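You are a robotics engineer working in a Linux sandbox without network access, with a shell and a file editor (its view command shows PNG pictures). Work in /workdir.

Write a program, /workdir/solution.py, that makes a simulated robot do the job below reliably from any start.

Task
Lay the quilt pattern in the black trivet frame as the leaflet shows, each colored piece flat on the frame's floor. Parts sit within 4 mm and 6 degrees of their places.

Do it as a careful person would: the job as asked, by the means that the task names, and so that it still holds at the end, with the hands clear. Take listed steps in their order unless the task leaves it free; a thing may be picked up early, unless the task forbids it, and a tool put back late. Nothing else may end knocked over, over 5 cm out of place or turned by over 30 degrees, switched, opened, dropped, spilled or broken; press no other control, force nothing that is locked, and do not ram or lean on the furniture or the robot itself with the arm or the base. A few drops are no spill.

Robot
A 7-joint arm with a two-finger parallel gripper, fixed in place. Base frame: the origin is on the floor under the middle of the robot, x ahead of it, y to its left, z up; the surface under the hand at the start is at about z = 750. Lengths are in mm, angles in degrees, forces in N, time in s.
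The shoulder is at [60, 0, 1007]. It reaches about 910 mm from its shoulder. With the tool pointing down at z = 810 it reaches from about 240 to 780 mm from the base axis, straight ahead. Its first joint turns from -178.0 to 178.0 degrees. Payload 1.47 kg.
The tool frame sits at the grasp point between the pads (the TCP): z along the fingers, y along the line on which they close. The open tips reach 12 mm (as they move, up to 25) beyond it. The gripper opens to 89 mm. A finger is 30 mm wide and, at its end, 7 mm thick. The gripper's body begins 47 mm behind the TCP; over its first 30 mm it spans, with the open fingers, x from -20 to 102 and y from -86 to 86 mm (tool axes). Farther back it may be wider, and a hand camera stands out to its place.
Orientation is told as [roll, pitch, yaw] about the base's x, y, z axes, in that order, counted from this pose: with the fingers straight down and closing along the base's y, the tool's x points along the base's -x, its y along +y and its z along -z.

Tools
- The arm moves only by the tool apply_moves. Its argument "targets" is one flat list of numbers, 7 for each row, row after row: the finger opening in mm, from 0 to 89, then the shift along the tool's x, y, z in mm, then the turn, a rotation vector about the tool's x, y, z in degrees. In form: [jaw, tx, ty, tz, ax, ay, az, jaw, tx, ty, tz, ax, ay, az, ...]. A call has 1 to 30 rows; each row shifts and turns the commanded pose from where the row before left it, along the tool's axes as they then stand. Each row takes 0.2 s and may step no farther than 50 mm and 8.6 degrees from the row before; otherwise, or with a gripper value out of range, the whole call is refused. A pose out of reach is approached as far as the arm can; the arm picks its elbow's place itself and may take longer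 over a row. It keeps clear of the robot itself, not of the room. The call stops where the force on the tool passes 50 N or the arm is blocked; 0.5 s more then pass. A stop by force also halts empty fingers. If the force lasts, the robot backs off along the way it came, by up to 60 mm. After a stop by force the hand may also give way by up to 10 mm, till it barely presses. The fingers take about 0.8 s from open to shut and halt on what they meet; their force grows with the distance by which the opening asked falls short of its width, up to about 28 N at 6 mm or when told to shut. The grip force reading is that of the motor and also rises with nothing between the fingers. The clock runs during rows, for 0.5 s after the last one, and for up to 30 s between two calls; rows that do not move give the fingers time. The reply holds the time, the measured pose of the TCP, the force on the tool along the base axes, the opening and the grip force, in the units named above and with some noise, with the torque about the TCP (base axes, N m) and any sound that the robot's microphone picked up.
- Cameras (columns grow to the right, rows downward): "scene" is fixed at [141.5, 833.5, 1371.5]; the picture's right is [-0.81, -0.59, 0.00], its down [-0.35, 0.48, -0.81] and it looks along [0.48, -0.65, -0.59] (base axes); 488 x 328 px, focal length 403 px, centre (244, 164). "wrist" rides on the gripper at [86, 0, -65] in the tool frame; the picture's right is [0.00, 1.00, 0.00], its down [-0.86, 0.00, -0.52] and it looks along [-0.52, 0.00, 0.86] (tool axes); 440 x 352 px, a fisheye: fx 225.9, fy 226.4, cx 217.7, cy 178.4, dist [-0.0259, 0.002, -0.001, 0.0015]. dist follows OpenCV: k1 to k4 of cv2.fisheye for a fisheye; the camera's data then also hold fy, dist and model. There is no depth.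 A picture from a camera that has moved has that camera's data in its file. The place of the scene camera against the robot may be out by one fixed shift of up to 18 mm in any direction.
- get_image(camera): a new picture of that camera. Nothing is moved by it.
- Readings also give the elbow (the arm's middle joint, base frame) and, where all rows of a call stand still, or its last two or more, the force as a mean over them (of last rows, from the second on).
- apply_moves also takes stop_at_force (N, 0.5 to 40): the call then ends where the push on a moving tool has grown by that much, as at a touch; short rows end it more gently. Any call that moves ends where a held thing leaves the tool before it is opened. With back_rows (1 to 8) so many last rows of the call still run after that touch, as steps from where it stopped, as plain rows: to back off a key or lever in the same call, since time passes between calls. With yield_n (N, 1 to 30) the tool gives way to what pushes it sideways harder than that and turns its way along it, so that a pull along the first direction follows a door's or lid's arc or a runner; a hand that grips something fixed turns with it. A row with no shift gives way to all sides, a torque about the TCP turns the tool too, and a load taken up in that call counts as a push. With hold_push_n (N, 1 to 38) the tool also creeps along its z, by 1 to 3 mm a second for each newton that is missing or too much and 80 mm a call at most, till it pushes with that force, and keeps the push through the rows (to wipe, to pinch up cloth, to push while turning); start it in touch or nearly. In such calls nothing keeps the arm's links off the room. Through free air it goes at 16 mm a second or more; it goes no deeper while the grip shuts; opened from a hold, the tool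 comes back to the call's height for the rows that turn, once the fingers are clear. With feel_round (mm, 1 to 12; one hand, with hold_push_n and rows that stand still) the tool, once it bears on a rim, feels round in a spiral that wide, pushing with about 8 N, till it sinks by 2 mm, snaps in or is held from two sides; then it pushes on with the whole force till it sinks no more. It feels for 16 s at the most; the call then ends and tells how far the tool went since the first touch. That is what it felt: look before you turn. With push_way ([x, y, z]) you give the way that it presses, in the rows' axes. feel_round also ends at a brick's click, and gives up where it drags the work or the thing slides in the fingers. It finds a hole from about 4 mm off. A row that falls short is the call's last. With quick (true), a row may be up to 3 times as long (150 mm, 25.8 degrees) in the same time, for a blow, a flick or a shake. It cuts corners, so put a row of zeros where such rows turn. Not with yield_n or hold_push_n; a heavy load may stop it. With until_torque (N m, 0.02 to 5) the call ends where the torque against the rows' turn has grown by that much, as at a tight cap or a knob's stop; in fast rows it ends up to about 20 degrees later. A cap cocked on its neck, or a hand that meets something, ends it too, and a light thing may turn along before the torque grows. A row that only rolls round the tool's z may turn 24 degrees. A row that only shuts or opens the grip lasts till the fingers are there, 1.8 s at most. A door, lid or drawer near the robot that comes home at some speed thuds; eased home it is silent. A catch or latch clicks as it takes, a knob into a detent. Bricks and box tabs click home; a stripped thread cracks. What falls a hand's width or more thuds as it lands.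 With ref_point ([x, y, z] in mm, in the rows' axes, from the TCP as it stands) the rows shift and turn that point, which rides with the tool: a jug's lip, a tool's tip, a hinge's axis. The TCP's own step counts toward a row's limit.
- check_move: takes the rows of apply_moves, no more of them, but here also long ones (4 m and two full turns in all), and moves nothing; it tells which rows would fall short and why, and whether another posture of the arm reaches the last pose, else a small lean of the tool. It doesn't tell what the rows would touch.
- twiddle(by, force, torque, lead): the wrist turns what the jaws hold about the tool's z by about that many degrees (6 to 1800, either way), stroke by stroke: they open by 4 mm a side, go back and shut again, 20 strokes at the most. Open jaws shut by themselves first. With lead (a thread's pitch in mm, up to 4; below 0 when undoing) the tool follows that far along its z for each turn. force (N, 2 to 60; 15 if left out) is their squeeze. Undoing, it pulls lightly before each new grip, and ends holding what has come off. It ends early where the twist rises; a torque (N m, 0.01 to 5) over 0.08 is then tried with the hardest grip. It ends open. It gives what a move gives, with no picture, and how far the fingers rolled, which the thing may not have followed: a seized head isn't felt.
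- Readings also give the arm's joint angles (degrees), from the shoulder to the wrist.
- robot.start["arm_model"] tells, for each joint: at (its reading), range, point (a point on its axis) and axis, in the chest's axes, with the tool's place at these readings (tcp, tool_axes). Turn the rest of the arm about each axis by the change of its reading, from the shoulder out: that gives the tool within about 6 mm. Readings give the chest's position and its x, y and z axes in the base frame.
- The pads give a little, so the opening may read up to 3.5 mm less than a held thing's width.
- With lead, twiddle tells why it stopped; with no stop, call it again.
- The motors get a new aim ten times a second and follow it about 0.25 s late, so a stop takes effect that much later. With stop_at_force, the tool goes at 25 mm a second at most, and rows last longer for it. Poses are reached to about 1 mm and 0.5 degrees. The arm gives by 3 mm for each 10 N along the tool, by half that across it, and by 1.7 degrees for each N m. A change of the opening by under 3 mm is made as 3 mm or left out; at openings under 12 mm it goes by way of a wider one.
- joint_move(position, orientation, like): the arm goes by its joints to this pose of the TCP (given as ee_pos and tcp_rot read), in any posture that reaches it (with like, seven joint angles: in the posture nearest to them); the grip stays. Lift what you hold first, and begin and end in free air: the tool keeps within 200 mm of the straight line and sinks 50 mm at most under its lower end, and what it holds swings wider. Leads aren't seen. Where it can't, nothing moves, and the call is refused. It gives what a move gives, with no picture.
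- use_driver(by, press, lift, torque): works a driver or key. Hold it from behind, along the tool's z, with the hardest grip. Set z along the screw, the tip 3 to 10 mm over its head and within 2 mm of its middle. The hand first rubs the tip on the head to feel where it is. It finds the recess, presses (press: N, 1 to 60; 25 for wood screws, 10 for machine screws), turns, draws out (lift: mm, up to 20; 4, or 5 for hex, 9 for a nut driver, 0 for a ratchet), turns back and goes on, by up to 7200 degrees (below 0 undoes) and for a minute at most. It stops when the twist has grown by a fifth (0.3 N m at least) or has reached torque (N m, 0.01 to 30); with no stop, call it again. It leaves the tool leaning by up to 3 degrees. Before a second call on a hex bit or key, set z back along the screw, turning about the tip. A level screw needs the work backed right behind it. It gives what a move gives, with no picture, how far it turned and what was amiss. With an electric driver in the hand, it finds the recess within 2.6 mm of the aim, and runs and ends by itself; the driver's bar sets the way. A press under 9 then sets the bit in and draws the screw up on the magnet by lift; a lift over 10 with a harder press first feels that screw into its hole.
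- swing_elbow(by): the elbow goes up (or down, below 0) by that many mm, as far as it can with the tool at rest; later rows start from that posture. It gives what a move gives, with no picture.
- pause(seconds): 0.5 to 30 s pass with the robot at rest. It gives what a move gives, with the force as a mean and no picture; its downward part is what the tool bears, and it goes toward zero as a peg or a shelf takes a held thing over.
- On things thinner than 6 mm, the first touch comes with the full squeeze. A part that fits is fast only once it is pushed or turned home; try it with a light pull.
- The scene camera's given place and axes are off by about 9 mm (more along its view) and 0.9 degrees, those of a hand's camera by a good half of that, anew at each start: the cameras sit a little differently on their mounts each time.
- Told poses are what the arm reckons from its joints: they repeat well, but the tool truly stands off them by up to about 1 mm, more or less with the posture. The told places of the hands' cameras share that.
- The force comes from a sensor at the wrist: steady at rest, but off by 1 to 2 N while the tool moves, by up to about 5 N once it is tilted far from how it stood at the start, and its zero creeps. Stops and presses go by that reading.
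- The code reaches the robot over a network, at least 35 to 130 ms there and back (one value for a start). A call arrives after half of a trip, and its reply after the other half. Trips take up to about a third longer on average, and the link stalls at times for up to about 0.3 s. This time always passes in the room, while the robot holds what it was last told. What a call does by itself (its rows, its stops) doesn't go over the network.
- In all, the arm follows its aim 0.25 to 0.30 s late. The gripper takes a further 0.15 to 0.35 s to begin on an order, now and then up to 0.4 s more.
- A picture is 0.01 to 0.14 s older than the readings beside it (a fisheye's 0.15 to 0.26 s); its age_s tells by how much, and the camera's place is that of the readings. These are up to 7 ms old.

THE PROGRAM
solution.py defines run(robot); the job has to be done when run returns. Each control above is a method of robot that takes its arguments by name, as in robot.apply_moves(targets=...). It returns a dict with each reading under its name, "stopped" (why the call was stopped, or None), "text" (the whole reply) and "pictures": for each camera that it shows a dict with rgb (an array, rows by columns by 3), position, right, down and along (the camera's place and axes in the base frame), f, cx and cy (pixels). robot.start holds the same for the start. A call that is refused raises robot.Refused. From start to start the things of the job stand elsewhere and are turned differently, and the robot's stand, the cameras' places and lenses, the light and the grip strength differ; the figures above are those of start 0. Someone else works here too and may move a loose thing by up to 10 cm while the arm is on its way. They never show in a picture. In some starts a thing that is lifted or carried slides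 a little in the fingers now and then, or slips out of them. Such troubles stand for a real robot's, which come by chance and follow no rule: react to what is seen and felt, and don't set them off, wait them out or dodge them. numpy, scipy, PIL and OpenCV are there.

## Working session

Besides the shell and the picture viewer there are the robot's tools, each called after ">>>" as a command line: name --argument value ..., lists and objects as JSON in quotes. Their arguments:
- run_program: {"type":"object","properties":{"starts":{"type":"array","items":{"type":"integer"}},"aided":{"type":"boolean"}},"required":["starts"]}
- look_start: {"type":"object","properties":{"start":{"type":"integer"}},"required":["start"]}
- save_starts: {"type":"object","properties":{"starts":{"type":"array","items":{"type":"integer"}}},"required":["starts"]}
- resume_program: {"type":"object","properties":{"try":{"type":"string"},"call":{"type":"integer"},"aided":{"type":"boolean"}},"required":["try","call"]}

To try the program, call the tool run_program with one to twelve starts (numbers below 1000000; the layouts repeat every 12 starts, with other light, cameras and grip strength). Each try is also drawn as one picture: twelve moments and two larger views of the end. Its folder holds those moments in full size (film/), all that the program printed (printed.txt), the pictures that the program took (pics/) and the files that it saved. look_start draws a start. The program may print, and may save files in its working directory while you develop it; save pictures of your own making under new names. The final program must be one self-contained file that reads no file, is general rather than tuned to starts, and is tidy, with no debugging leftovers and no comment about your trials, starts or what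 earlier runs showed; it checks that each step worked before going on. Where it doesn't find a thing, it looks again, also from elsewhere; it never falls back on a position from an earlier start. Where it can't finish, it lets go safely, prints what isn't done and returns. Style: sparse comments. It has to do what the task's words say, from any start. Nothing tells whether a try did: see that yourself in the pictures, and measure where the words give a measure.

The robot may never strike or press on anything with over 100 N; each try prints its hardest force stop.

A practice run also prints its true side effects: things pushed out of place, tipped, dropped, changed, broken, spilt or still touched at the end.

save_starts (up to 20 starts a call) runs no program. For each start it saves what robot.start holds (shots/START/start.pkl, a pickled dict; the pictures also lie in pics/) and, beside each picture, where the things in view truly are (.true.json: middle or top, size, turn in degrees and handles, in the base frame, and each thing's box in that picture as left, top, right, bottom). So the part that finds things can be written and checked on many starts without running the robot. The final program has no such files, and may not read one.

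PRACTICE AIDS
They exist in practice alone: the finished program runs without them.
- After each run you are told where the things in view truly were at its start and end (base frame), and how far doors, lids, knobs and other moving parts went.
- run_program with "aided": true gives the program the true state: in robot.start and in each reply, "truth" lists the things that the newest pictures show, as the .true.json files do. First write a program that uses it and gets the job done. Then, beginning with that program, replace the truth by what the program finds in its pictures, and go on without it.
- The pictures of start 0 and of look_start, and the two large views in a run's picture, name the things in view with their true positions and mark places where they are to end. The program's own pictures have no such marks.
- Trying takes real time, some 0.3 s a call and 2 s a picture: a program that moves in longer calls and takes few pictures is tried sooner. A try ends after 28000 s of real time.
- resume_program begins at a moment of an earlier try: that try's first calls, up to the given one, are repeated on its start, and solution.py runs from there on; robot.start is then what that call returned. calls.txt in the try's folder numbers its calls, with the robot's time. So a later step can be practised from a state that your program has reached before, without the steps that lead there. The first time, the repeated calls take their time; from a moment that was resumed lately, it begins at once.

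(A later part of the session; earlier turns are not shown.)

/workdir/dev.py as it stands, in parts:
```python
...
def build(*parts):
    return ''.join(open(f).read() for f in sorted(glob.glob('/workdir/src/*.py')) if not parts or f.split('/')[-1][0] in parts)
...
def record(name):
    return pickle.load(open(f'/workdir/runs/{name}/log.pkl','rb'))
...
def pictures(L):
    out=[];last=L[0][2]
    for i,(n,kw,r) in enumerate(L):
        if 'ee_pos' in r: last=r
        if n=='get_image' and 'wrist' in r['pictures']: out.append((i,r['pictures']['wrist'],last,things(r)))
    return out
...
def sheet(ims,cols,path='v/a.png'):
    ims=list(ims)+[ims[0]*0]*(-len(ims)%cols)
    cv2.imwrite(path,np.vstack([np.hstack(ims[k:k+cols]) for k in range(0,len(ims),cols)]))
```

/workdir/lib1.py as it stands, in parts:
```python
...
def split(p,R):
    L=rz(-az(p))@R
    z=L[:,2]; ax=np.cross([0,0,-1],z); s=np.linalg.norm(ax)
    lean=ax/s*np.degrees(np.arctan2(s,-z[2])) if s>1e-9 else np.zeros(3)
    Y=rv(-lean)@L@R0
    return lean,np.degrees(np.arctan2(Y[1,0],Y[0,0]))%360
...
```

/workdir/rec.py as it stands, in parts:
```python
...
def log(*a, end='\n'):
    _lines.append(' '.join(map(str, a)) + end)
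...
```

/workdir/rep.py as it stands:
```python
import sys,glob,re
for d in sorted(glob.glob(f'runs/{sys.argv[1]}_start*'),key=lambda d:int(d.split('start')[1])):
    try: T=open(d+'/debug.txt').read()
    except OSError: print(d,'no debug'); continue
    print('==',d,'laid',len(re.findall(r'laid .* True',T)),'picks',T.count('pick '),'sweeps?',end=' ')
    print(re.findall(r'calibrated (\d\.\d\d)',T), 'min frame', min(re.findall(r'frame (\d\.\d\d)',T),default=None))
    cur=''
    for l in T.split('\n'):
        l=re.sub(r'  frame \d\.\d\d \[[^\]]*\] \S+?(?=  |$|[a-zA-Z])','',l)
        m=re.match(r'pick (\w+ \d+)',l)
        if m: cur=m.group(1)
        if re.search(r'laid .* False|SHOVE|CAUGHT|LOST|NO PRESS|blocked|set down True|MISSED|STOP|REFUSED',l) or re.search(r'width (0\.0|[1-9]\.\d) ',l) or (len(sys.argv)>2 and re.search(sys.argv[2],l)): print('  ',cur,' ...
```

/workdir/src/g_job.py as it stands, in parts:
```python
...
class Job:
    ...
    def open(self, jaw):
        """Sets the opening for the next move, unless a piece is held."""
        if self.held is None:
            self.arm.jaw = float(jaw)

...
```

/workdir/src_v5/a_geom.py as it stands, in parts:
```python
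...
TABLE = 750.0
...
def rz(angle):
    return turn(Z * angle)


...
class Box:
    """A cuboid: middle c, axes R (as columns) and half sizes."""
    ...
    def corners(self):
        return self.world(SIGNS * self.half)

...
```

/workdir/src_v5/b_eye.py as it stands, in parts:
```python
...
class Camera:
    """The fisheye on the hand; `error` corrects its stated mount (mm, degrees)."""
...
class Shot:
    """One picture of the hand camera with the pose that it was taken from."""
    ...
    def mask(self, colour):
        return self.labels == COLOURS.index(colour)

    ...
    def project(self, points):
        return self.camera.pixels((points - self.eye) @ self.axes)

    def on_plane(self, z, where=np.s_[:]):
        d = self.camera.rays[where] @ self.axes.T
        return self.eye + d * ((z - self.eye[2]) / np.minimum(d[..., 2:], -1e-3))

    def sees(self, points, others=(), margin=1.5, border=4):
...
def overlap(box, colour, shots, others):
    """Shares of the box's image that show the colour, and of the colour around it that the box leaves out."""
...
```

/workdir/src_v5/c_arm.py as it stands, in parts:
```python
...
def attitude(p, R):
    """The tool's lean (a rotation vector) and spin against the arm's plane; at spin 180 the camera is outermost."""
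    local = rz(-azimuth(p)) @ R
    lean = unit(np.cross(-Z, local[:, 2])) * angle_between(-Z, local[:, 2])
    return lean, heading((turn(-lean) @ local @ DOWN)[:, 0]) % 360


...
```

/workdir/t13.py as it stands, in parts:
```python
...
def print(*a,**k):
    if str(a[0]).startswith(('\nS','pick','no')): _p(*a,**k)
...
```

>>> run_program --starts '[9,10,12,13,14,15]'

```text
start 9: the program ran to its end; ended at 1302 s after 1042 calls; force stops 0; side effects: none; picture: runs/023_start9/film.png
truly, at the start (base frame, mm): trivet frame middle [622.0, 83.0, 756.0], turned -170.0 degrees; square inlay block middle [708.0, -238.0, 764.0], turned -164.0 degrees; short inlay log middle [517.0, 235.0, 763.0], turned -53.0 degrees; long inlay log middle [655.0, -142.0, 764.0], turned -19.0 degrees; short inlay log middle [545.0, 332.0, 764.0], turned -25.0 degrees; long inlay log middle [617.0, 483.0, 761.0], turned 109.0 degrees; short inlay log middle [539.0, -178.0, 764.0], turned -103.0 degrees; long inlay log middle [648.0, 266.0, 764.0], turned -94.0 degrees; short inlay log middle [693.0, 283.0, 764.0], turned 91.0 degrees; long inlay log middle [699.0, -286.0, 764.0], turned 12.0 degrees; short inlay log middle [524.0, 380.0, 764.0], turned 6.0 degrees; long inlay log middle [655.0, 387.0, 764.0], turned -94.0 degrees; short inlay log middle [747.0, 283.0, 764.0], turned -94.0 degrees; long inlay log middle [761.0, -114.0, 764.0], turned 97.0 degrees; short inlay log middle [601.0, 300.0, 764.0], turned -94.0 degrees; long inlay log middle [567.0, -349.0, 762.0], turned -166.0 degrees
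truly, at the end (base frame, mm): trivet frame middle [622.0, 83.0, 756.0], turned -170.0 degrees; square inlay block middle [622.0, 83.0, 762.0], turned -80.0 degrees; short inlay log middle [627.0, 62.0, 762.0], turned 10.0 degrees; long inlay log middle [603.0, 71.0, 762.0], turned -80.0 degrees; short inlay log middle [611.0, 102.0, 762.0], turned 10.0 degrees; long inlay log middle [643.0, 86.0, 762.0], turned -80.0 degrees; short inlay log middle [628.0, 47.0, 762.0], turned 10.0 degrees; long inlay log middle [587.0, 70.0, 762.0], turned 100.0 degrees; short inlay log middle [608.0, 118.0, 762.0], turned 10.0 degrees; long inlay log middle [658.0, 90.0, 762.0], turned -80.0 degrees; short inlay log middle [631.0, 31.0, 762.0], turned 10.0 degrees; long inlay log middle [572.0, 67.0, 762.0], turned 100.0 degrees; short inlay log middle [605.0, 133.0, 762.0], turned -170.0 degrees; long inlay log middle [673.0, 92.0, 762.0], turned 100.0 degrees; short inlay log middle [634.0, 16.0, 762.0], turned -170.0 degrees; long inlay log middle [556.0, 64.0, 762.0], turned 100.0 degrees
The quilt is laid.

start 10: the program ran to its end; ended at 1322 s after 1047 calls; force stops 0; side effects: none; picture: runs/023_start10/film.png
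truly, at the start (base frame, mm): trivet frame middle [578.0, 91.0, 756.0], turned -108.0 degrees; square inlay block middle [503.0, -290.0, 764.0], turned -85.0 degrees; short inlay log middle [486.0, 280.0, 764.0], turned 6.0 degrees; long inlay log middle [723.0, -101.0, 764.0], turned 20.0 degrees; short inlay log middle [744.0, 385.0, 761.0], turned -20.0 degrees; long inlay log middle [505.0, 536.0, 756.0], turned -165.0 degrees; short inlay log middle [662.0, -205.0, 764.0], turned 4.0 degrees; long inlay log middle [594.0, 343.0, 764.0], turned 112.0 degrees; short inlay log middle [655.0, 256.0, 764.0], turned 117.0 degrees; long inlay log middle [713.0, -287.0, 764.0], turned -56.0 degrees; short inlay log middle [723.0, 535.0, 761.0], turned -110.0 degrees; long inlay log middle [602.0, 451.0, 764.0], turned 102.0 degrees; short inlay log middle [699.0, 335.0, 764.0], turned -90.0 degrees; long inlay log middle [486.0, -93.0, 764.0], turned -88.0 degrees; short inlay log middle [552.0, 343.0, 764.0], turned -90.0 degrees; long inlay log middle [587.0, -290.0, 764.0], turned -142.0 degrees
truly, at the end (base frame, mm): trivet frame middle [578.0, 91.0, 756.0], turned -108.0 degrees; square inlay block middle [577.0, 90.0, 762.0], turned -106.0 degrees; short inlay log middle [572.0, 71.0, 762.0], turned -18.0 degrees; long inlay log middle [555.0, 91.0, 762.0], turned -108.0 degrees; short inlay log middle [578.0, 113.0, 762.0], turned -18.0 degrees; long inlay log middle [597.0, 84.0, 762.0], turned -108.0 degrees; short inlay log middle [566.0, 56.0, 762.0], turned -18.0 degrees; long inlay log middle [541.0, 96.0, 762.0], turned 72.0 degrees; short inlay log middle [581.0, 129.0, 762.0], turned 162.0 degrees; long inlay log middle [612.0, 80.0, 762.0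], turned 72.0 degrees; short inlay log middle [561.0, 42.0, 762.0], turned 162.0 degrees; long inlay log middle [526.0, 101.0, 762.0], turned 72.0 degrees; short inlay log middle [587.0, 143.0, 762.0], turned -18.0 degrees; long inlay log middle [627.0, 75.0, 762.0], turned 72.0 degrees; short inlay log middle [556.0, 27.0, 762.0], turned 162.0 degrees; long inlay log middle [510.0, 105.0, 762.0], turned -108.0 degrees
The quilt is laid.

start 12: the program ran to its end; ended at 1394 s after 1084 calls; force stops 0; side effects: none; picture: runs/023_start12/film.png
truly, at the start (base frame, mm): trivet frame middle [571.0, 110.0, 756.0], turned -90.0 degrees; square inlay block middle [683.0, -289.0, 763.0], turned 66.0 degrees; short inlay log middle [526.0, 257.0, 764.0], turned 84.0 degrees; long inlay log middle [573.0, -75.0, 764.0], turned -90.0 degrees; short inlay log middle [525.0, 467.0, 764.0], turned 143.0 degrees; long inlay log middle [670.0, 438.0, 764.0], turned -5.0 degrees; short inlay log middle [483.0, -250.0, 764.0], turned 103.0 degrees; long inlay log middle [601.0, 311.0, 764.0], turned -90.0 degrees; short inlay log middle [652.0, 245.0, 763.0], turned 82.0 degrees; long inlay log middle [704.0, -207.0, 764.0], turned 81.0 degrees; short inlay log middle [746.0, 379.0, 756.0], turned -103.0 degrees; long inlay log middle [684.0, 504.0, 764.0], turned -137.0 degrees; short inlay log middle [699.0, 335.0, 764.0], turned -90.0 degrees; long inlay log middle [632.0, -49.0, 764.0], turned 74.0 degrees; short inlay log middle [552.0, 343.0, 764.0], turned -90.0 degrees; long inlay log middle [565.0, -257.0, 764.0], turned -79.0 degrees
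truly, at the end (base frame, mm): trivet frame middle [571.0, 110.0, 756.0], turned -90.0 degrees; square inlay block middle [570.0, 110.0, 762.0], turned -90.0 degrees; short inlay log middle [572.0, 89.0, 762.0], turned 0.0 degrees; long inlay log middle [550.0, 102.0, 762.0], turned 90.0 degrees; short inlay log middle [564.0, 131.0, 762.0], turned 180.0 degrees; long inlay log middle [592.0, 109.0, 762.0], turned 90.0 degrees; short inlay log middle [570.0, 73.0, 762.0], turned 180.0 degrees; long inlay log middle [534.0, 103.0, 762.0], turned -90.0 degrees; short inlay log middle [564.0, 147.0, 762.0], turned 0.0 degrees; long inlay log middle [608.0, 110.0, 762.0], turned -90.0 degrees; short inlay log middle [571.0, 57.0, 762.0], turned 180.0 degrees; long inlay log middle [518.0, 103.0, 762.0], turned 90.0 degrees; short inlay log middle [564.0, 163.0, 762.0], turned 0.0 degrees; long inlay log middle [623.0, 110.0, 762.0], turned 90.0 degrees; short inlay log middle [571.0, 42.0, 762.0], turned 180.0 degrees; long inlay log middle [503.0, 103.0, 762.0], turned 90.0 degrees
The quilt is laid.

start 13: the program ran to its end; ended at 1240 s after 1013 calls; force stops 0; side effects: none; picture: runs/023_start13/film.png
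truly, at the start (base frame, mm): trivet frame middle [481.0, 102.0, 756.0], turned -150.0 degrees; square inlay block middle [632.0, -130.0, 764.0], turned -157.0 degrees; short inlay log middle [504.0, 274.0, 764.0], turned -90.0 degrees; long inlay log middle [461.0, -85.0, 758.0], turned 81.0 degrees; short inlay log middle [531.0, 523.0, 756.0], turned 175.0 degrees; long inlay log middle [706.0, 461.0, 764.0], turned 86.0 degrees; short inlay log middle [548.0, -303.0, 761.0], turned -133.0 degrees; long inlay log middle [602.0, 299.0, 764.0], turned -90.0 degrees; short inlay log middle [655.0, 247.0, 764.0], turned -107.0 degrees; long inlay log middle [705.0, -185.0, 764.0], turned -161.0 degrees; short inlay log middle [650.0, 421.0, 764.0], turned -90.0 degrees; long inlay log middle [590.0, 420.0, 764.0], turned -89.0 degrees; short inlay log middle [700.0, 323.0, 764.0], turned -90.0 degrees; long inlay log middle [660.0, -40.0, 764.0], turned -132.0 degrees; short inlay log middle [553.0, 330.0, 764.0], turned -90.0 degrees; long inlay log middle [589.0, -189.0, 764.0], turned -90.0 degrees
truly, at the end (base frame, mm): trivet frame middle [481.0, 102.0, 756.0], turned -150.0 degrees; square inlay block middle [480.0, 102.0, 762.0], turned -150.0 degrees; short inlay log middle [492.0, 84.0, 762.0], turned -150.0 degrees; long inlay log middle [467.0, 84.0, 762.0], turned 120.0 degrees; short inlay log middle [465.0, 117.0, 762.0], turned -150.0 degrees; long inlay log middle [500.0, 112.0, 762.0], turned -60.0 degrees; short inlay log middle [500.0, 70.0, 762.0], turned -150.0 degrees; long inlay log middle [453.0, 77.0, 762.0], turned 120.0 degrees; short inlay log middle [457.0, 131.0, 762.0], turned -150.0 degrees; long inlay log middle [513.0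, 120.0, 762.0], turned 120.0 degrees; short inlay log middle [506.0, 56.0, 762.0], turned -150.0 degrees; long inlay log middle [439.0, 69.0, 762.0], turned 120.0 degrees; short inlay log middle [448.0, 144.0, 762.0], turned -150.0 degrees; long inlay log middle [527.0, 128.0, 762.0], turned 120.0 degrees; short inlay log middle [514.0, 43.0, 762.0], turned -150.0 degrees; long inlay log middle [426.0, 61.0, 762.0], turned -60.0 degrees
The quilt is laid.

start 14: the program ran to its end; ended at 842 s after 715 calls; force stops 0; side effects: none; picture: runs/023_start14/film.png
truly, at the start (base frame, mm): trivet frame middle [582.0, 50.0, 756.0], turned 75.0 degrees; square inlay block middle [690.0, -321.0, 764.0], turned 45.0 degrees; short inlay log middle [530.0, 187.0, 758.0], turned 159.0 degrees; long inlay log middle [731.0, -145.0, 764.0], turned -132.0 degrees; short inlay log middle [806.0, 332.0, 756.0], turned 113.0 degrees; long inlay log middle [786.0, 424.0, 762.0], turned 162.0 degrees; short inlay log middle [754.0, -313.0, 764.0], turned -73.0 degrees; long inlay log middle [534.0, 239.0, 764.0], turned -174.0 degrees; short inlay log middle [700.0, 269.0, 764.0], turned -90.0 degrees; long inlay log middle [747.0, -227.0, 764.0], turned 44.0 degrees; short inlay log middle [630.0, 427.0, 764.0], turned -49.0 degrees; long inlay log middle [526.0, 467.0, 756.0], turned -177.0 degrees; short inlay log middle [650.0, 231.0, 764.0], turned -73.0 degrees; long inlay log middle [684.0, -173.0, 764.0], turned -92.0 degrees; short inlay log middle [602.0, 293.0, 764.0], turned -90.0 degrees; long inlay log middle [639.0, -269.0, 764.0], turned -101.0 degrees
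truly, at the end (base frame, mm): trivet frame middle [582.0, 50.0, 756.0], turned 75.0 degrees; square inlay block middle [690.0, -321.0, 764.0], turned 45.0 degrees; short inlay log middle [530.0, 187.0, 758.0], turned 159.0 degrees; long inlay log middle [731.0, -145.0, 764.0], turned -132.0 degrees; short inlay log middle [806.0, 332.0, 756.0], turned 113.0 degrees; long inlay log middle [786.0, 424.0, 762.0], turned 162.0 degrees; short inlay log middle [754.0, -313.0, 764.0], turned -73.0 degrees; long inlay log middle [544.0, 53.0, 762.0], turned -105.0 degrees; short inlay log middle [584.0, 88.0, 762.0], turned 165.0 degrees; long inlay log middle [617.0, 41.0, 762.0], turned 75.0 degrees; short inlay log middle [568.0, -1.0, 762.0], turned -15.0 degrees; long inlay log middle [529.0, 57.0, 762.0], turned -105.0 degrees; short inlay log middle [588.0, 103.0, 762.0], turned 165.0 degrees; long inlay log middle [632.0, 37.0, 762.0], turned 75.0 degrees; short inlay log middle [564.0, -16.0, 762.0], turned 165.0 degrees; long inlay log middle [514.0, 61.0, 762.0], turned 75.0 degrees
Not laid: pink 56 mm piece, teal 56 mm piece, teal 40 mm piece, yellow 40 mm piece, yellow 24 mm piece, red 24 mm piece

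start 15: the program ran to its end; ended at 1394 s after 1080 calls; force stops 0; side effects: none; picture: runs/023_start15/film.png
truly, at the start (base frame, mm): trivet frame middle [552.0, 106.0, 756.0], turned -92.0 degrees; square inlay block middle [572.0, -155.0, 764.0], turned 176.0 degrees; short inlay log middle [478.0, 283.0, 764.0], turned 67.0 degrees; long inlay log middle [579.0, -48.0, 764.0], turned 130.0 degrees; short inlay log middle [728.0, 516.0, 761.0], turned 23.0 degrees; long inlay log middle [512.0, 474.0, 764.0], turned 108.0 degrees; short inlay log middle [514.0, -262.0, 764.0], turned 27.0 degrees; long inlay log middle [601.0, 311.0, 764.0], turned -90.0 degrees; short inlay log middle [650.0, 319.0, 764.0], turned -90.0 degrees; long inlay log middle [690.0, -175.0, 764.0], turned -16.0 degrees; short inlay log middle [599.0, 462.0, 764.0], turned -1.0 degrees; long inlay log middle [554.0, 541.0, 761.0], turned -92.0 degrees; short inlay log middle [699.0, 335.0, 764.0], turned -90.0 degrees; long inlay log middle [637.0, -67.0, 764.0], turned -84.0 degrees; short inlay log middle [562.0, 271.0, 764.0], turned 86.0 degrees; long inlay log middle [682.0, -296.0, 761.0], turned 170.0 degrees
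truly, at the end (base frame, mm): trivet frame middle [552.0, 106.0, 756.0], turned -92.0 degrees; square inlay block middle [552.0, 106.0, 762.0], turned -92.0 degrees; short inlay log middle [552.0, 86.0, 762.0], turned -2.0 degrees; long inlay log middle [531.0, 99.0, 762.0], turned -92.0 degrees; short inlay log middle [545.0, 127.0, 762.0], turned -2.0 degrees; long inlay log middle [572.0, 105.0, 762.0], turned 88.0 degrees; short inlay log middle [550.0, 69.0, 762.0], turned -2.0 degrees; long inlay log middle [515.0, 100.0, 762.0], turned -92.0 degrees; short inlay log middle [546.0, 142.0, 762.0], turned 178.0 degrees; long inlay log middle [588.0, 104.0, 762.0], turned 88.0 degrees; short inlay log middle [550.0, 53.0, 762.0], turned -2.0 degrees; long inlay log middle [499.0, 100.0, 762.0], turned -92.0 degrees; short inlay log middle [546.0, 158.0, 762.0], turned 178.0 degrees; long inlay log middle [604.0, 104.0, 762.0], turned 88.0 degrees; short inlay log middle [549.0, 38.0, 762.0], turned -2.0 degrees; long inlay log middle [483.0, 101.0, 762.0], turned -92.0 degrees
The quilt is laid.
```

```bash
cd /workdir && cp -r src src_v5 && python3 rep.py 023; tail -n 40 runs/023_start14/debug.txt | cut -c1-220
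```

```text
== runs/023_start9 laid 17 picks 21 sweeps? ['0.80'] min frame 0.73
   yellow 24 | lowered [ 0.7 -0.1  4.8] [-0.2 -0.1  1.3] CAUGHT
== runs/023_start10 laid 17 picks 20 sweeps? ['0.84'] min frame 0.69
== runs/023_start12 laid 17 picks 22 sweeps? ['0.85'] min frame 0.72
    | SHOVE purple 152 mm piece
== runs/023_start13 laid 17 picks 19 sweeps? ['0.73'] min frame 0.74
   teal 56 | LOST at [482. 337. 822.] 761.7
   yellow 40 | set down True [356. -58. 779.] [ 0.2 -0.6 -0.5] [-1.1, 0.3, 2.1] [10.7, 11.9, 4.2, 145.7, -48.0, 62.0, 68.7]
== runs/023_start14 laid 11 picks 12 sweeps? ['0.86'] min frame 0.76
   blue 88 | set down True [ 387. -125.  779.] [0.1 0.2 0.1] [-0.2, -0.2, 0.8] [-14.5, 0.1, -6.4, 154.1, -0.4, 25.4, 0.4]
== runs/023_start15 laid 17 picks 21 sweeps? ['0.94'] min frame 0.72
   purple 152 | set down True [368. 223. 779.] [ 0.6 -0.6 -0.5] [-0.1, -1.7, 0.5] [-8.2, 22.3, 22.9, 132.7, 41.5, 57.6, -56.9]
   teal 56 | SHOVE teal 40 mm piece
   teal 56 | SHOVE teal 40 mm piece
   teal 40 | set down True [368. 223. 779.] [ 0.6 -0.4 -0.5] [-0.5, -1.0, 0.3] [18.2, 21.1, -4.1, 131.4, 49.9, 64.3, -62.5]
   yellow 24 | lowered [0.5 0.3 5.1] [-0.7 -0.4 -0.3] CAUGHT
  width 15.7 True 17.5 err [-0.5  0.4  0.4] [-0.2, -0.5, -0.2] held [29.9  0.  23.2]
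  set down True [ 387. -125.  779.] [0.1 0.2 0.1] [-0.2, -0.2, 0.8] [-14.5, 0.1, -6.4, 154.1, -0.4, 25.4, 0.4]
   see blue 88 mm piece 1.83 (array([ 414.2, -135.9,  756.4]), -21, 0) [1.83, 1.83]
pick blue 88 mm piece true True True lean [-0. -0.  0.] 180 jaw 30 fill 1.00 0.00
  width 15.7 True 17.7 err [-0.3 -0.2 -0.1] [-0.1, -0.3, 0.0] held [ 0.2 -0.  22.5]
  held 0.83 0.99 [ 0.6 -0.3  0.1  0.   0.   0. ]
  frame 0.89 [ 0.7 -0.4] 0.23  held 0.87 0.98 [-0.1  0.  -0.1  0.   0.2  0.1]
  frame 0.85 [0.  0.1] 0.02  slid 2.1 3.6 [ 0.9 -0.7  0.4] [0.  2.7 2.1]
  push 18.2 of 17.2 [ 0.1  0.1 -0.4] [-0.3, -0.1, -0.3] None
  press [0.5 0.1 0.2] [-1.5 -0.2  4.5] way [ 3.9 -1.   0. ] -> [-0.9  0.8  0.3] [-3.4  0.1  5.6]
  frame 0.84 [-0.2 -0.5] -0.24  laid blue 88 mm piece True score 1.51 along -0.0 across -0.1 twist 0.1 open -0.1 top 0.3 t 596.9
   see blue 72 mm piece 1.81 (array([700.4, 268.5, 764.3]), 90, 0) [1.81, 1.81]
pick blue 72 mm piece true True True lean [ 0.  0. -0.] 247 jaw 30 fill 1.00 0.00
  width 15.7 True 17.4 err [0.  0.3 0.7] [-0.1, -0.2, -0.1] held [-0.3  0.  23.2]
  held 0.89 1.00 [ 0.1 -0.2  0.1  0.   0.2  0. ]
  frame 0.86 [0.7 0.6] 0.13  held 0.86 1.00 [ 0.3 -0.   0.2 -0.   0.1  0.1]
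  frame 0.79 [-0.2 -0.1] -0.07  slid 2.2 2.9 [1.2 0.3 0.4] [-1.2  0.   0.4]
  push 19.5 of 18.3 [ 0.1 -0.2  0.2] [-0.5, -0.7, -0.2] None
  press [1.3 0.4 0.1] [ 0.3 -0.9  3.5] way [ 1.   3.9 -0. ] -> [ 0.8 -0.7  0.2] [-0.2 -2.8  4. ]
  frame 0.76 [-0.9  0.1] 0.21  laid blue 72 mm piece True score 1.77 along 0.0 across -0.4 twist -0.1 open -0.4 top 0.2 t 651.3
   see pink 72 mm piece 1.77 (array([534. , 238.5, 764.3]), 6, 0) [1.77, 1.77]
pick pink 72 mm piece true True True lean [-0.  0.  0.] 160 jaw 30 fill 1.00 0.00
  width 15.7 True 17.8 err [-0.3 -0.3 -0.1] [-0.3, -0.1, -0.1] held [ 0.2 -0.  22.5]
  held 0.89 0.83 [ 0.5 -0.3  0.2  0.   0.1  0. ]
  frame 0.85 [ 0.4 -0.6] -0.13  held 0.90 0.85 [ 0.1 -0.1  0.1 -0.  -0.1  0.1]
  frame 0.79 [0.5 0.4] 0.09  slid 2.3 2.4 [1.8 0.6 0.5] [-0.3 -1.   0.5]
  push 20.4 of 18.8 [-0.   0.1 -0.2] [0.9, -0.5, -0.1] None
  press [-0.4  0.4  0.3] [-0.8 -0.7  4.4] way [-3.9  1.  -0. ] -> [ 0.3 -0.2  0.2] [ 1.6 -1.1  3.1]
  frame 0.77 [-0.1  0.2] 0.02  laid pink 72 mm piece True score 1.50 along -0.0 across -0.3 twist -0.9 open 0.3 top 0.2 t 700.1
   see pink 56 mm piece 1.05 None [0.76]
  frame 0.80 [-0.6  0.3] -0.05   see pink 56 mm piece 1.94 (array([ 753.9, -313.2,  764.3]), 107, 0) [1.94, -0.76]
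   see pink 56 mm piece 1.05 None [0.75]
  frame 0.80 [-0.1  0.2] 0.02   see pink 56 mm piece 1.82 (array([ 753.9, -313.3,  764.3]), 107, 0) [1.82, -0.75]
   see pink 56 mm piece 1.05 None [0.81]
  frame 0.85 [0.5 0.2] 0.16   see pink 56 mm piece 1.79 (array([ 753.9, -313.3,  764.4]), 107, 0) [1.79, -0.78]
   see pink 56 mm piece 1.05 None [0.84]
  frame 0.86 [-0.6 -0. ] -0.12   see pink 56 mm piece 1.80 (array([ 753.7, -313.2,  764.3]), 106, 0) [1.8, -0.76]
   see pink 56 mm piece 1.05 None [0.72]
  frame 0.88 [ 0.5 -0. ] 0.02   see pink 56 mm piece 1.77 (array([ 753.7, -313.1,  764.3]), 107, 0) [1.77, -0.78]
   see pink 56 mm piece 1.05 None [0.7]
```

View /workdir/runs/023_start14/film.png

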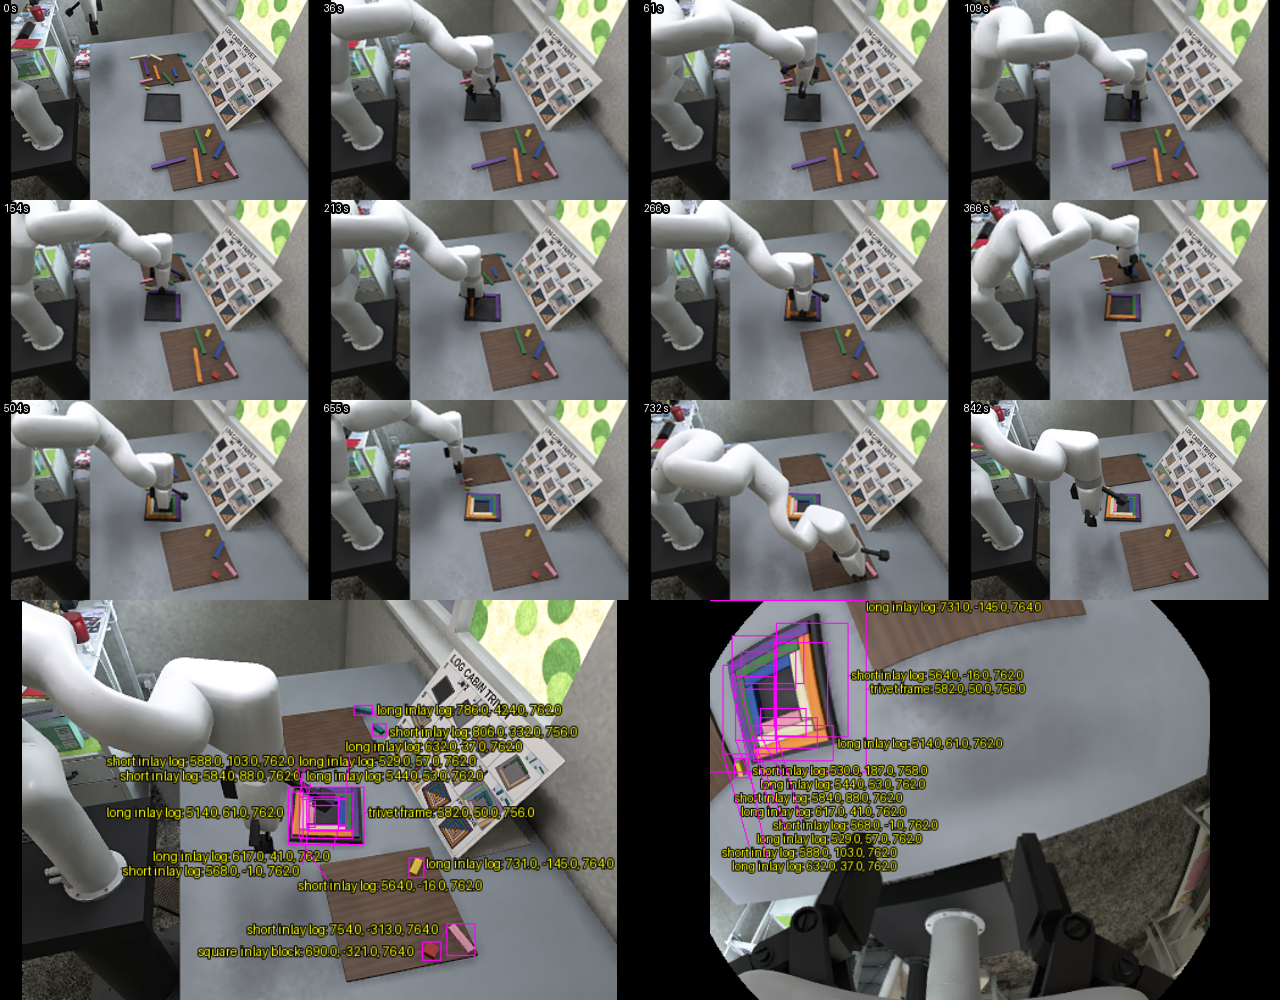

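```bash
cd /workdir && cat dev.py replay.py | head -120; ls runs/023_start14/pics | tail -80 | tr '\n' ' '
```

```text
import pickle,glob,numpy as np,cv2
np.set_printoptions(precision=2,suppress=True,linewidth=200)
def build(*parts):
    return ''.join(open(f).read() for f in sorted(glob.glob('/workdir/src/*.py')) if not parts or f.split('/')[-1][0] in parts)
def load(s,run='006'):
    L=pickle.load(open(f'/workdir/runs/{run}_start{s}/log.pkl','rb'))
    out=[];last=None;truth=None
    for t,r in L:
        if t=='truth': truth=r; continue
        if 'ee_pos' in r: last=r
        elif 'pictures' in r and 'wrist' in r['pictures']: out.append((t,r['pictures']['wrist'],last,r.get('truth')))
    return out,truth
def record(name):
    return pickle.load(open(f'/workdir/runs/{name}/log.pkl','rb'))
def things(r):
    t=r.get('truth') or []
    return t['things'] if isinstance(t,dict) else t
def pictures(L):
    out=[];last=L[0][2]
    for i,(n,kw,r) in enumerate(L):
        if 'ee_pos' in r: last=r
        if n=='get_image' and 'wrist' in r['pictures']: out.append((i,r['pictures']['wrist'],last,things(r)))
    return out
def overlay(shot,boxes,centre,size=60,zoom=5,marks=(),gamma=.8):
    u=np.clip(shot.project(np.array(centre,float)).round().astype(int)-size,0,shot.camera.size-2*size)
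    im=(np.clip(shot.rgb[u[1]:u[1]+2*size,u[0]:u[0]+2*size,::-1]/255,0,1)**gamma*255).astype(np.uint8)
    im=cv2.resize(im,None,fx=zoom,fy=zoom,interpolation=cv2.INTER_CUBIC)
    px=lambda uv:np.round(((uv-u+.5)*zoom-.5)*16).astype(np.int32)
    for b in boxes:
        C=b.corners();e=b.local(shot.eye)
        for i in range(8):
            for k,bit in enumerate((4,2,1)):
                if not i&bit:
                    sg=[1 if i&q else -1 for q in (4,2,1)]
                    if any(sg[a]*e[a]>b.half[a] for a in range(3) if a!=k):
                        cv2.polylines(im,[px(shot.project(np.linspace(C[i],C[i|bit],12)))],False,(255,255,255),1,cv2.LINE_AA,4)
    for m in marks:
        for uv,w in zip(m.uv,m.weight): cv2.circle(im,tuple(px(uv)),32,(0,255,0) if w>.5 else (0,0,255),-1,cv2.LINE_AA,4)
    return im
def sheet(ims,cols,path='v/a.png'):
    ims=list(ims)+[ims[0]*0]*(-len(ims)%cols)
    cv2.imwrite(path,np.vstack([np.hstack(ims[k:k+cols]) for k in range(0,len(ims),cols)]))
from dev import *
import sys
class Done(Exception): pass
class Fake:
    class Refused(Exception): pass
    def __init__(s,L): s.L=L;s.k=0;s.start=L[0][2];s.last=s.start
    def __getattr__(s,name):
        def call(**kw):
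            if s.k+1>=len(s.L): raise Done
            if name=='get_image':
                while s.L[s.k+1][0]!='get_image':
                    s.k+=1
                    if s.k+1>=len(s.L): raise Done
                s.k+=1;return s.L[s.k][2]
            if s.L[s.k+1][0]!='get_image': s.k+=1;s.last=s.L[s.k][2]
            return s.last
        return call
if __name__=='__main__':
    exec(build()); log=print
    try: run(Fake(record(sys.argv[1])))
    except Done: print('end of log')
687_wrist.json 687_wrist.png 689_wrist.json 689_wrist.png 691_wrist.json 691_wrist.png 693_wrist.json 693_wrist.png 695_wrist.json 695_wrist.png 697_wrist.json 697_wrist.png 699_wrist.json 699_wrist.png 701_wrist.json 701_wrist.png 703_wrist.json 703_wrist.png 706_wrist.json 706_wrist.png 708_wrist.json 708_wrist.png 710_wrist.json 710_wrist.png 712_wrist.json 712_wrist.png 714_wrist.json 714_wrist.png 716_wrist.json 716_wrist.png 718_wrist.json 718_wrist.png 720_wrist.json 720_wrist.png 722_wrist.json 722_wrist.png 724_wrist.json 724_wrist.png 726_wrist.json 726_wrist.png 728_wrist.json 728_wrist.png 730_wrist.json 730_wrist.png 732_wrist.json 732_wrist.png 734_wrist.json 734_wrist.png 736_wrist.json 736_wrist.png 738_wrist.json 738_wrist.png 740_wrist.json 740_wrist.png 742_wrist.json 742_wrist.png 745_wrist.json 745_wrist.png 747_wrist.json 747_wrist.png 749_wrist.json 749_wrist.png 751_wrist.json 751_wrist.png 753_wrist.json 753_wrist.png 755_wrist.json 755_wrist.png 757_wrist.json 757_wrist.png 759_wrist.json 759_wrist.png 761_wrist.json 761_wrist.png 763_wrist.json 763_wrist.png 765_wrist.json 765_wrist.png 767_wrist.json 767_wrist.png 
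```

```bash
cd /workdir && cat > t20.py <<'EOF'
from dev import *
exec(build()); log=print
L=record('023_start14'); P=pictures(L); cam=Camera(L[0][2])
import re
print(open('runs/023_start14/debug.txt').read().split('\n')[0:40][-40:][0:0])
T=open('runs/023_start14/debug.txt').read()
m=re.search(r'calibrated \S+ \[([^\]]*)\]',T); cam.error=np.array(m.group(1).split(),float); print(cam.error)
box=Box([753.8,-313.2,764.3],rz(107),[28,8,6.35])
ims=[]
sel=P[-14:-12]+P[-2:]
for i,pic,r,_ in sel:
    s=Shot(cam,pic,r)
    print(i,s.p.round(),attitude(s.p,s.R), overlap(box,'pink',[s],[]), s.sees(box.corners()).sum(), s.project(box.c))
    im=np.ascontiguousarray(s.rgb[...,::-1].astype(np.uint8))
    lab=np.zeros_like(im); cols=dict(purple=(160,0,160),orange=(0,140,255),green=(0,200,0),cream=(200,255,255),blue=(255,0,0),pink=(200,150,255),teal=(180,180,0),yellow=(0,255,255),red=(0,0,255),board=(30,60,100),grey=(110,110,110))
    for c,v in cols.items(): lab[s.mask(c)]=v
    cv2.circle(im,tuple(s.project(box.c).astype(int)),3,(0,255,0),1)
    ims+= [im,lab]
sheet(ims,4,'v/a.png')
EOF
python3 t20.py
```

```text
[]
[-10.28   6.91   4.86   0.15  -0.5    0.03]
688 [ 692. -330.  833.] (array([  1.93, -27.79,   0.  ]), 183.389125605204) (np.float64(0.0), np.float64(0.0)) 8 [154.23 152.12]
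690 [ 727. -253.  835.] (array([ -1.38, -27.85,   0.  ]), 176.62289512150846) (np.float64(1.0), np.float64(0.0)) 8 [271.64 152.7 ]
712 [ 692. -329.  834.] (array([  1.78, -27.85,   0.  ]), 183.43133281345987) (np.float64(0.002403846153846154), np.float64(0.0)) 8 [155.09 152.53]
714 [ 727. -252.  834.] (array([ -1.55, -27.86,   0.  ]), 176.64869391575158) (np.float64(1.0), np.float64(0.0)) 8 [272.41 152.78]
```

View /workdir/v/a.png

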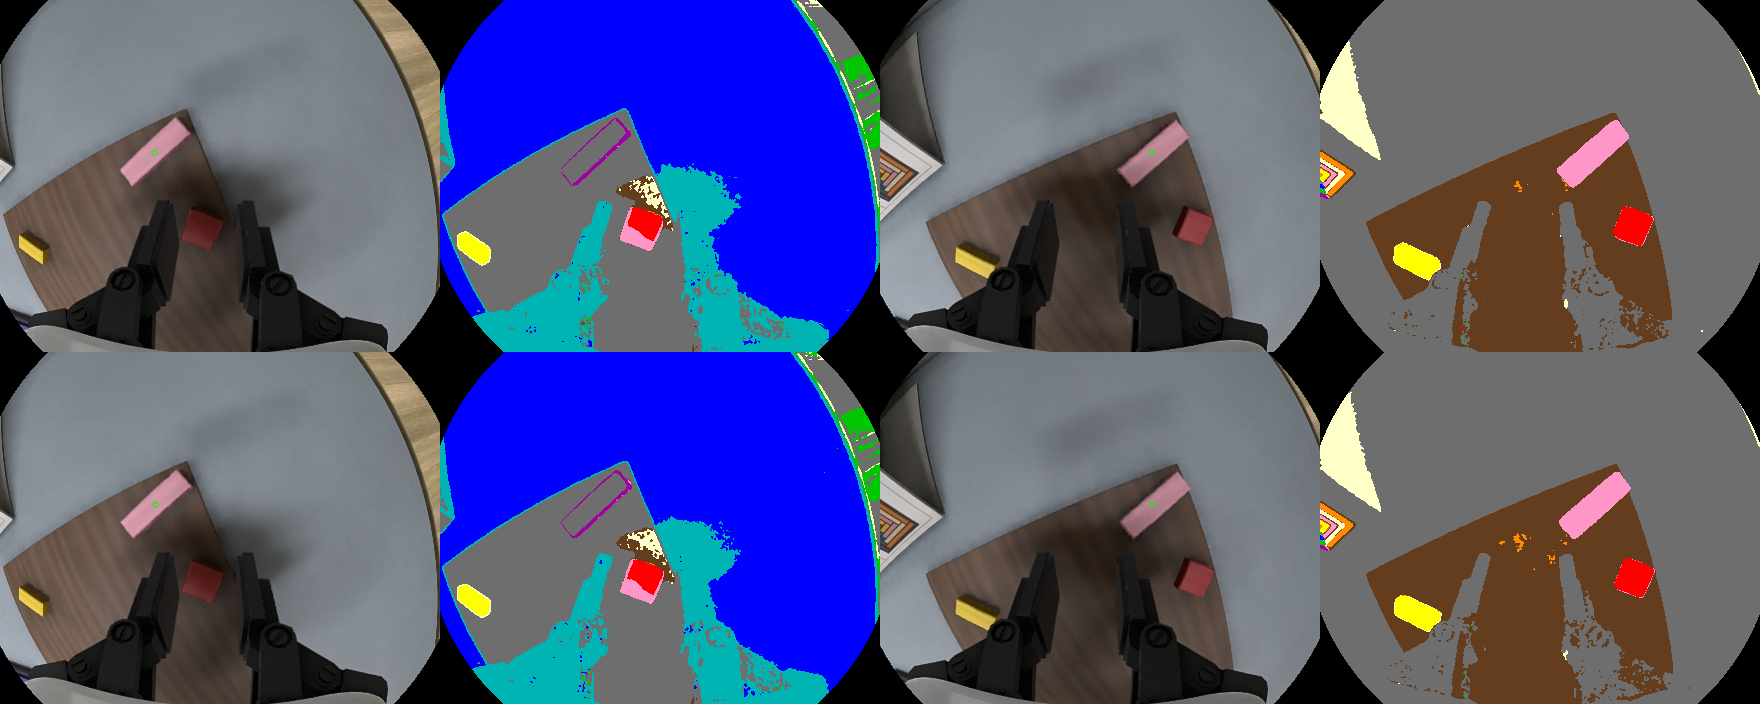

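```bash
cd /workdir && cat > t21.py <<'EOF'
from dev import *
import sys
exec(build()); log=print
def white_of(shot):
    rgb = cv2.GaussianBlur(shot.rgb, (0, 0), 0.8) + 0.5
    coarse = np.s_[::4, ::4]
    seen, spots = cv2.blur(rgb, (5, 5))[coarse].reshape(-1, 3), shot.on_plane(TABLE, coarse).reshape(-1, 3)
    cast = np.log(seen[:, [0, 2]] / seen[:, 1:2])
    ok = shot.sees(spots) & (np.hypot(spots[:, 0] - 550, spots[:, 1] - 90) < 480) & (spots[:, 0] < 800)
    ok &= (np.abs(cast) < 0.22).all(1) & (seen.max(1) < 245)
    if ok.sum()<=30: return [np.nan]*3+[0]
    ok &= seen[:, 1] > 0.6 * np.percentile(seen[ok, 1], 90)
    return [*np.median(cast[ok], 0), np.median(seen[ok, 1]), ok.sum()]
colour_labels=lambda s:(None,None)
import matplotlib; matplotlib.use('Agg'); import matplotlib.pyplot as plt
runs=sys.argv[1:]
fig,ax=plt.subplots(len(runs),3,figsize=(16,2*len(runs)))
for k,run in enumerate(runs):
    L=record(run); P=pictures(L); cam=Camera(L[0][2])
    W=np.array([white_of(Shot(cam,pic,r)) for i,pic,r,_ in P])
    ax[k,0].plot(W[:,0],'r.'); ax[k,0].plot(W[:,1],'b.'); ax[k,1].plot(W[:,2],'k.'); ax[k,2].plot(W[:,3],'g.'); ax[k,0].set_ylabel(run)
plt.tight_layout(); plt.savefig('v/a.png',dpi=80)
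EOF
python3 -c "import matplotlib" && python3 t21.py 023_start9 023_start10 023_start12 023_start13 023_start14 023_start15
```

```text
Traceback (most recent call last):
  File "<string>", line 1, in <module>
    import matplotlib
ModuleNotFoundError: No module named 'matplotlib'
```

```bash
cd /workdir && python3 - <<'EOF'
s=open('t21.py').read()
s=s[:s.index('import matplotlib')]+'''
runs=sys.argv[1:]
rows=[]
for k,run in enumerate(runs):
    L=record(run); P=pictures(L); cam=Camera(L[0][2])
    W=np.array([white_of(Shot(cam,pic,r)) for i,pic,r,_ in P])
    im=np.full((200,1500,3),255,np.uint8)
    for j,w in enumerate(W):
        if np.isnan(w[0]): cv2.line(im,(j*3,0),(j*3,200),(0,200,200)); continue
        cv2.circle(im,(j*3,int(100-w[0]*400)),2,(0,0,255),-1); cv2.circle(im,(j*3,int(100-w[1]*400)),2,(255,0,0),-1)
        cv2.circle(im,(750+j*3,int(200-w[2])),2,(0,0,0),-1); cv2.circle(im,(750+j*3,int(200-w[3]/30)),1,(0,160,0),-1)
    cv2.line(im,(0,100),(750,100),(128,128,128)); cv2.line(im,(0,199),(1500,199),(0,0,0)); cv2.putText(im,run,(600,20),0,.5,(0,0,0))
    rows.append(im)
    print(run,len(W),np.nanpercentile(W[:,0],[0,5,50,95,100]).round(3).tolist(),np.nanpercentile(W[:,1],[0,5,50,95,100]).round(3).tolist(),np.nanpercentile(W[:,2],[0,5,50,95,100]).round().tolist())
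cv2.imwrite('v/a.png',np.vstack(rows))
'''
open('t21.py','w').write(s)
EOF
python3 t21.py 023_start9 023_start10 023_start12 023_start13 023_start14 023_start15
```

```text
023_start9 156 [-0.03, -0.028, -0.001, 0.01, 0.191] [-0.162, -0.033, -0.019, -0.004, -0.001] [97.0, 127.0, 154.0, 183.0, 205.0]
023_start10 155 [-0.047, -0.04, -0.02, -0.005, -0.001] [-0.024, -0.02, -0.01, 0.0, 0.018] [73.0, 88.0, 105.0, 129.0, 175.0]
023_start12 159 [-0.018, -0.012, 0.005, 0.018, 0.023] [-0.052, -0.048, -0.036, -0.007, 0.005] [78.0, 89.0, 108.0, 144.0, 175.0]
023_start13 150 [-0.051, -0.043, -0.039, -0.035, -0.008] [0.003, 0.034, 0.042, 0.045, 0.047] [99.0, 118.0, 139.0, 151.0, 157.0]
023_start14 163 [-0.053, -0.049, -0.046, -0.036, 0.193] [-0.125, 0.037, 0.051, 0.054, 0.056] [75.0, 92.0, 131.0, 148.0, 158.0]
023_start15 160 [-0.046, -0.039, -0.03, -0.026, 0.056] [-0.121, -0.018, -0.013, -0.01, -0.007] [75.0, 98.0, 111.0, 122.0, 129.0]
```

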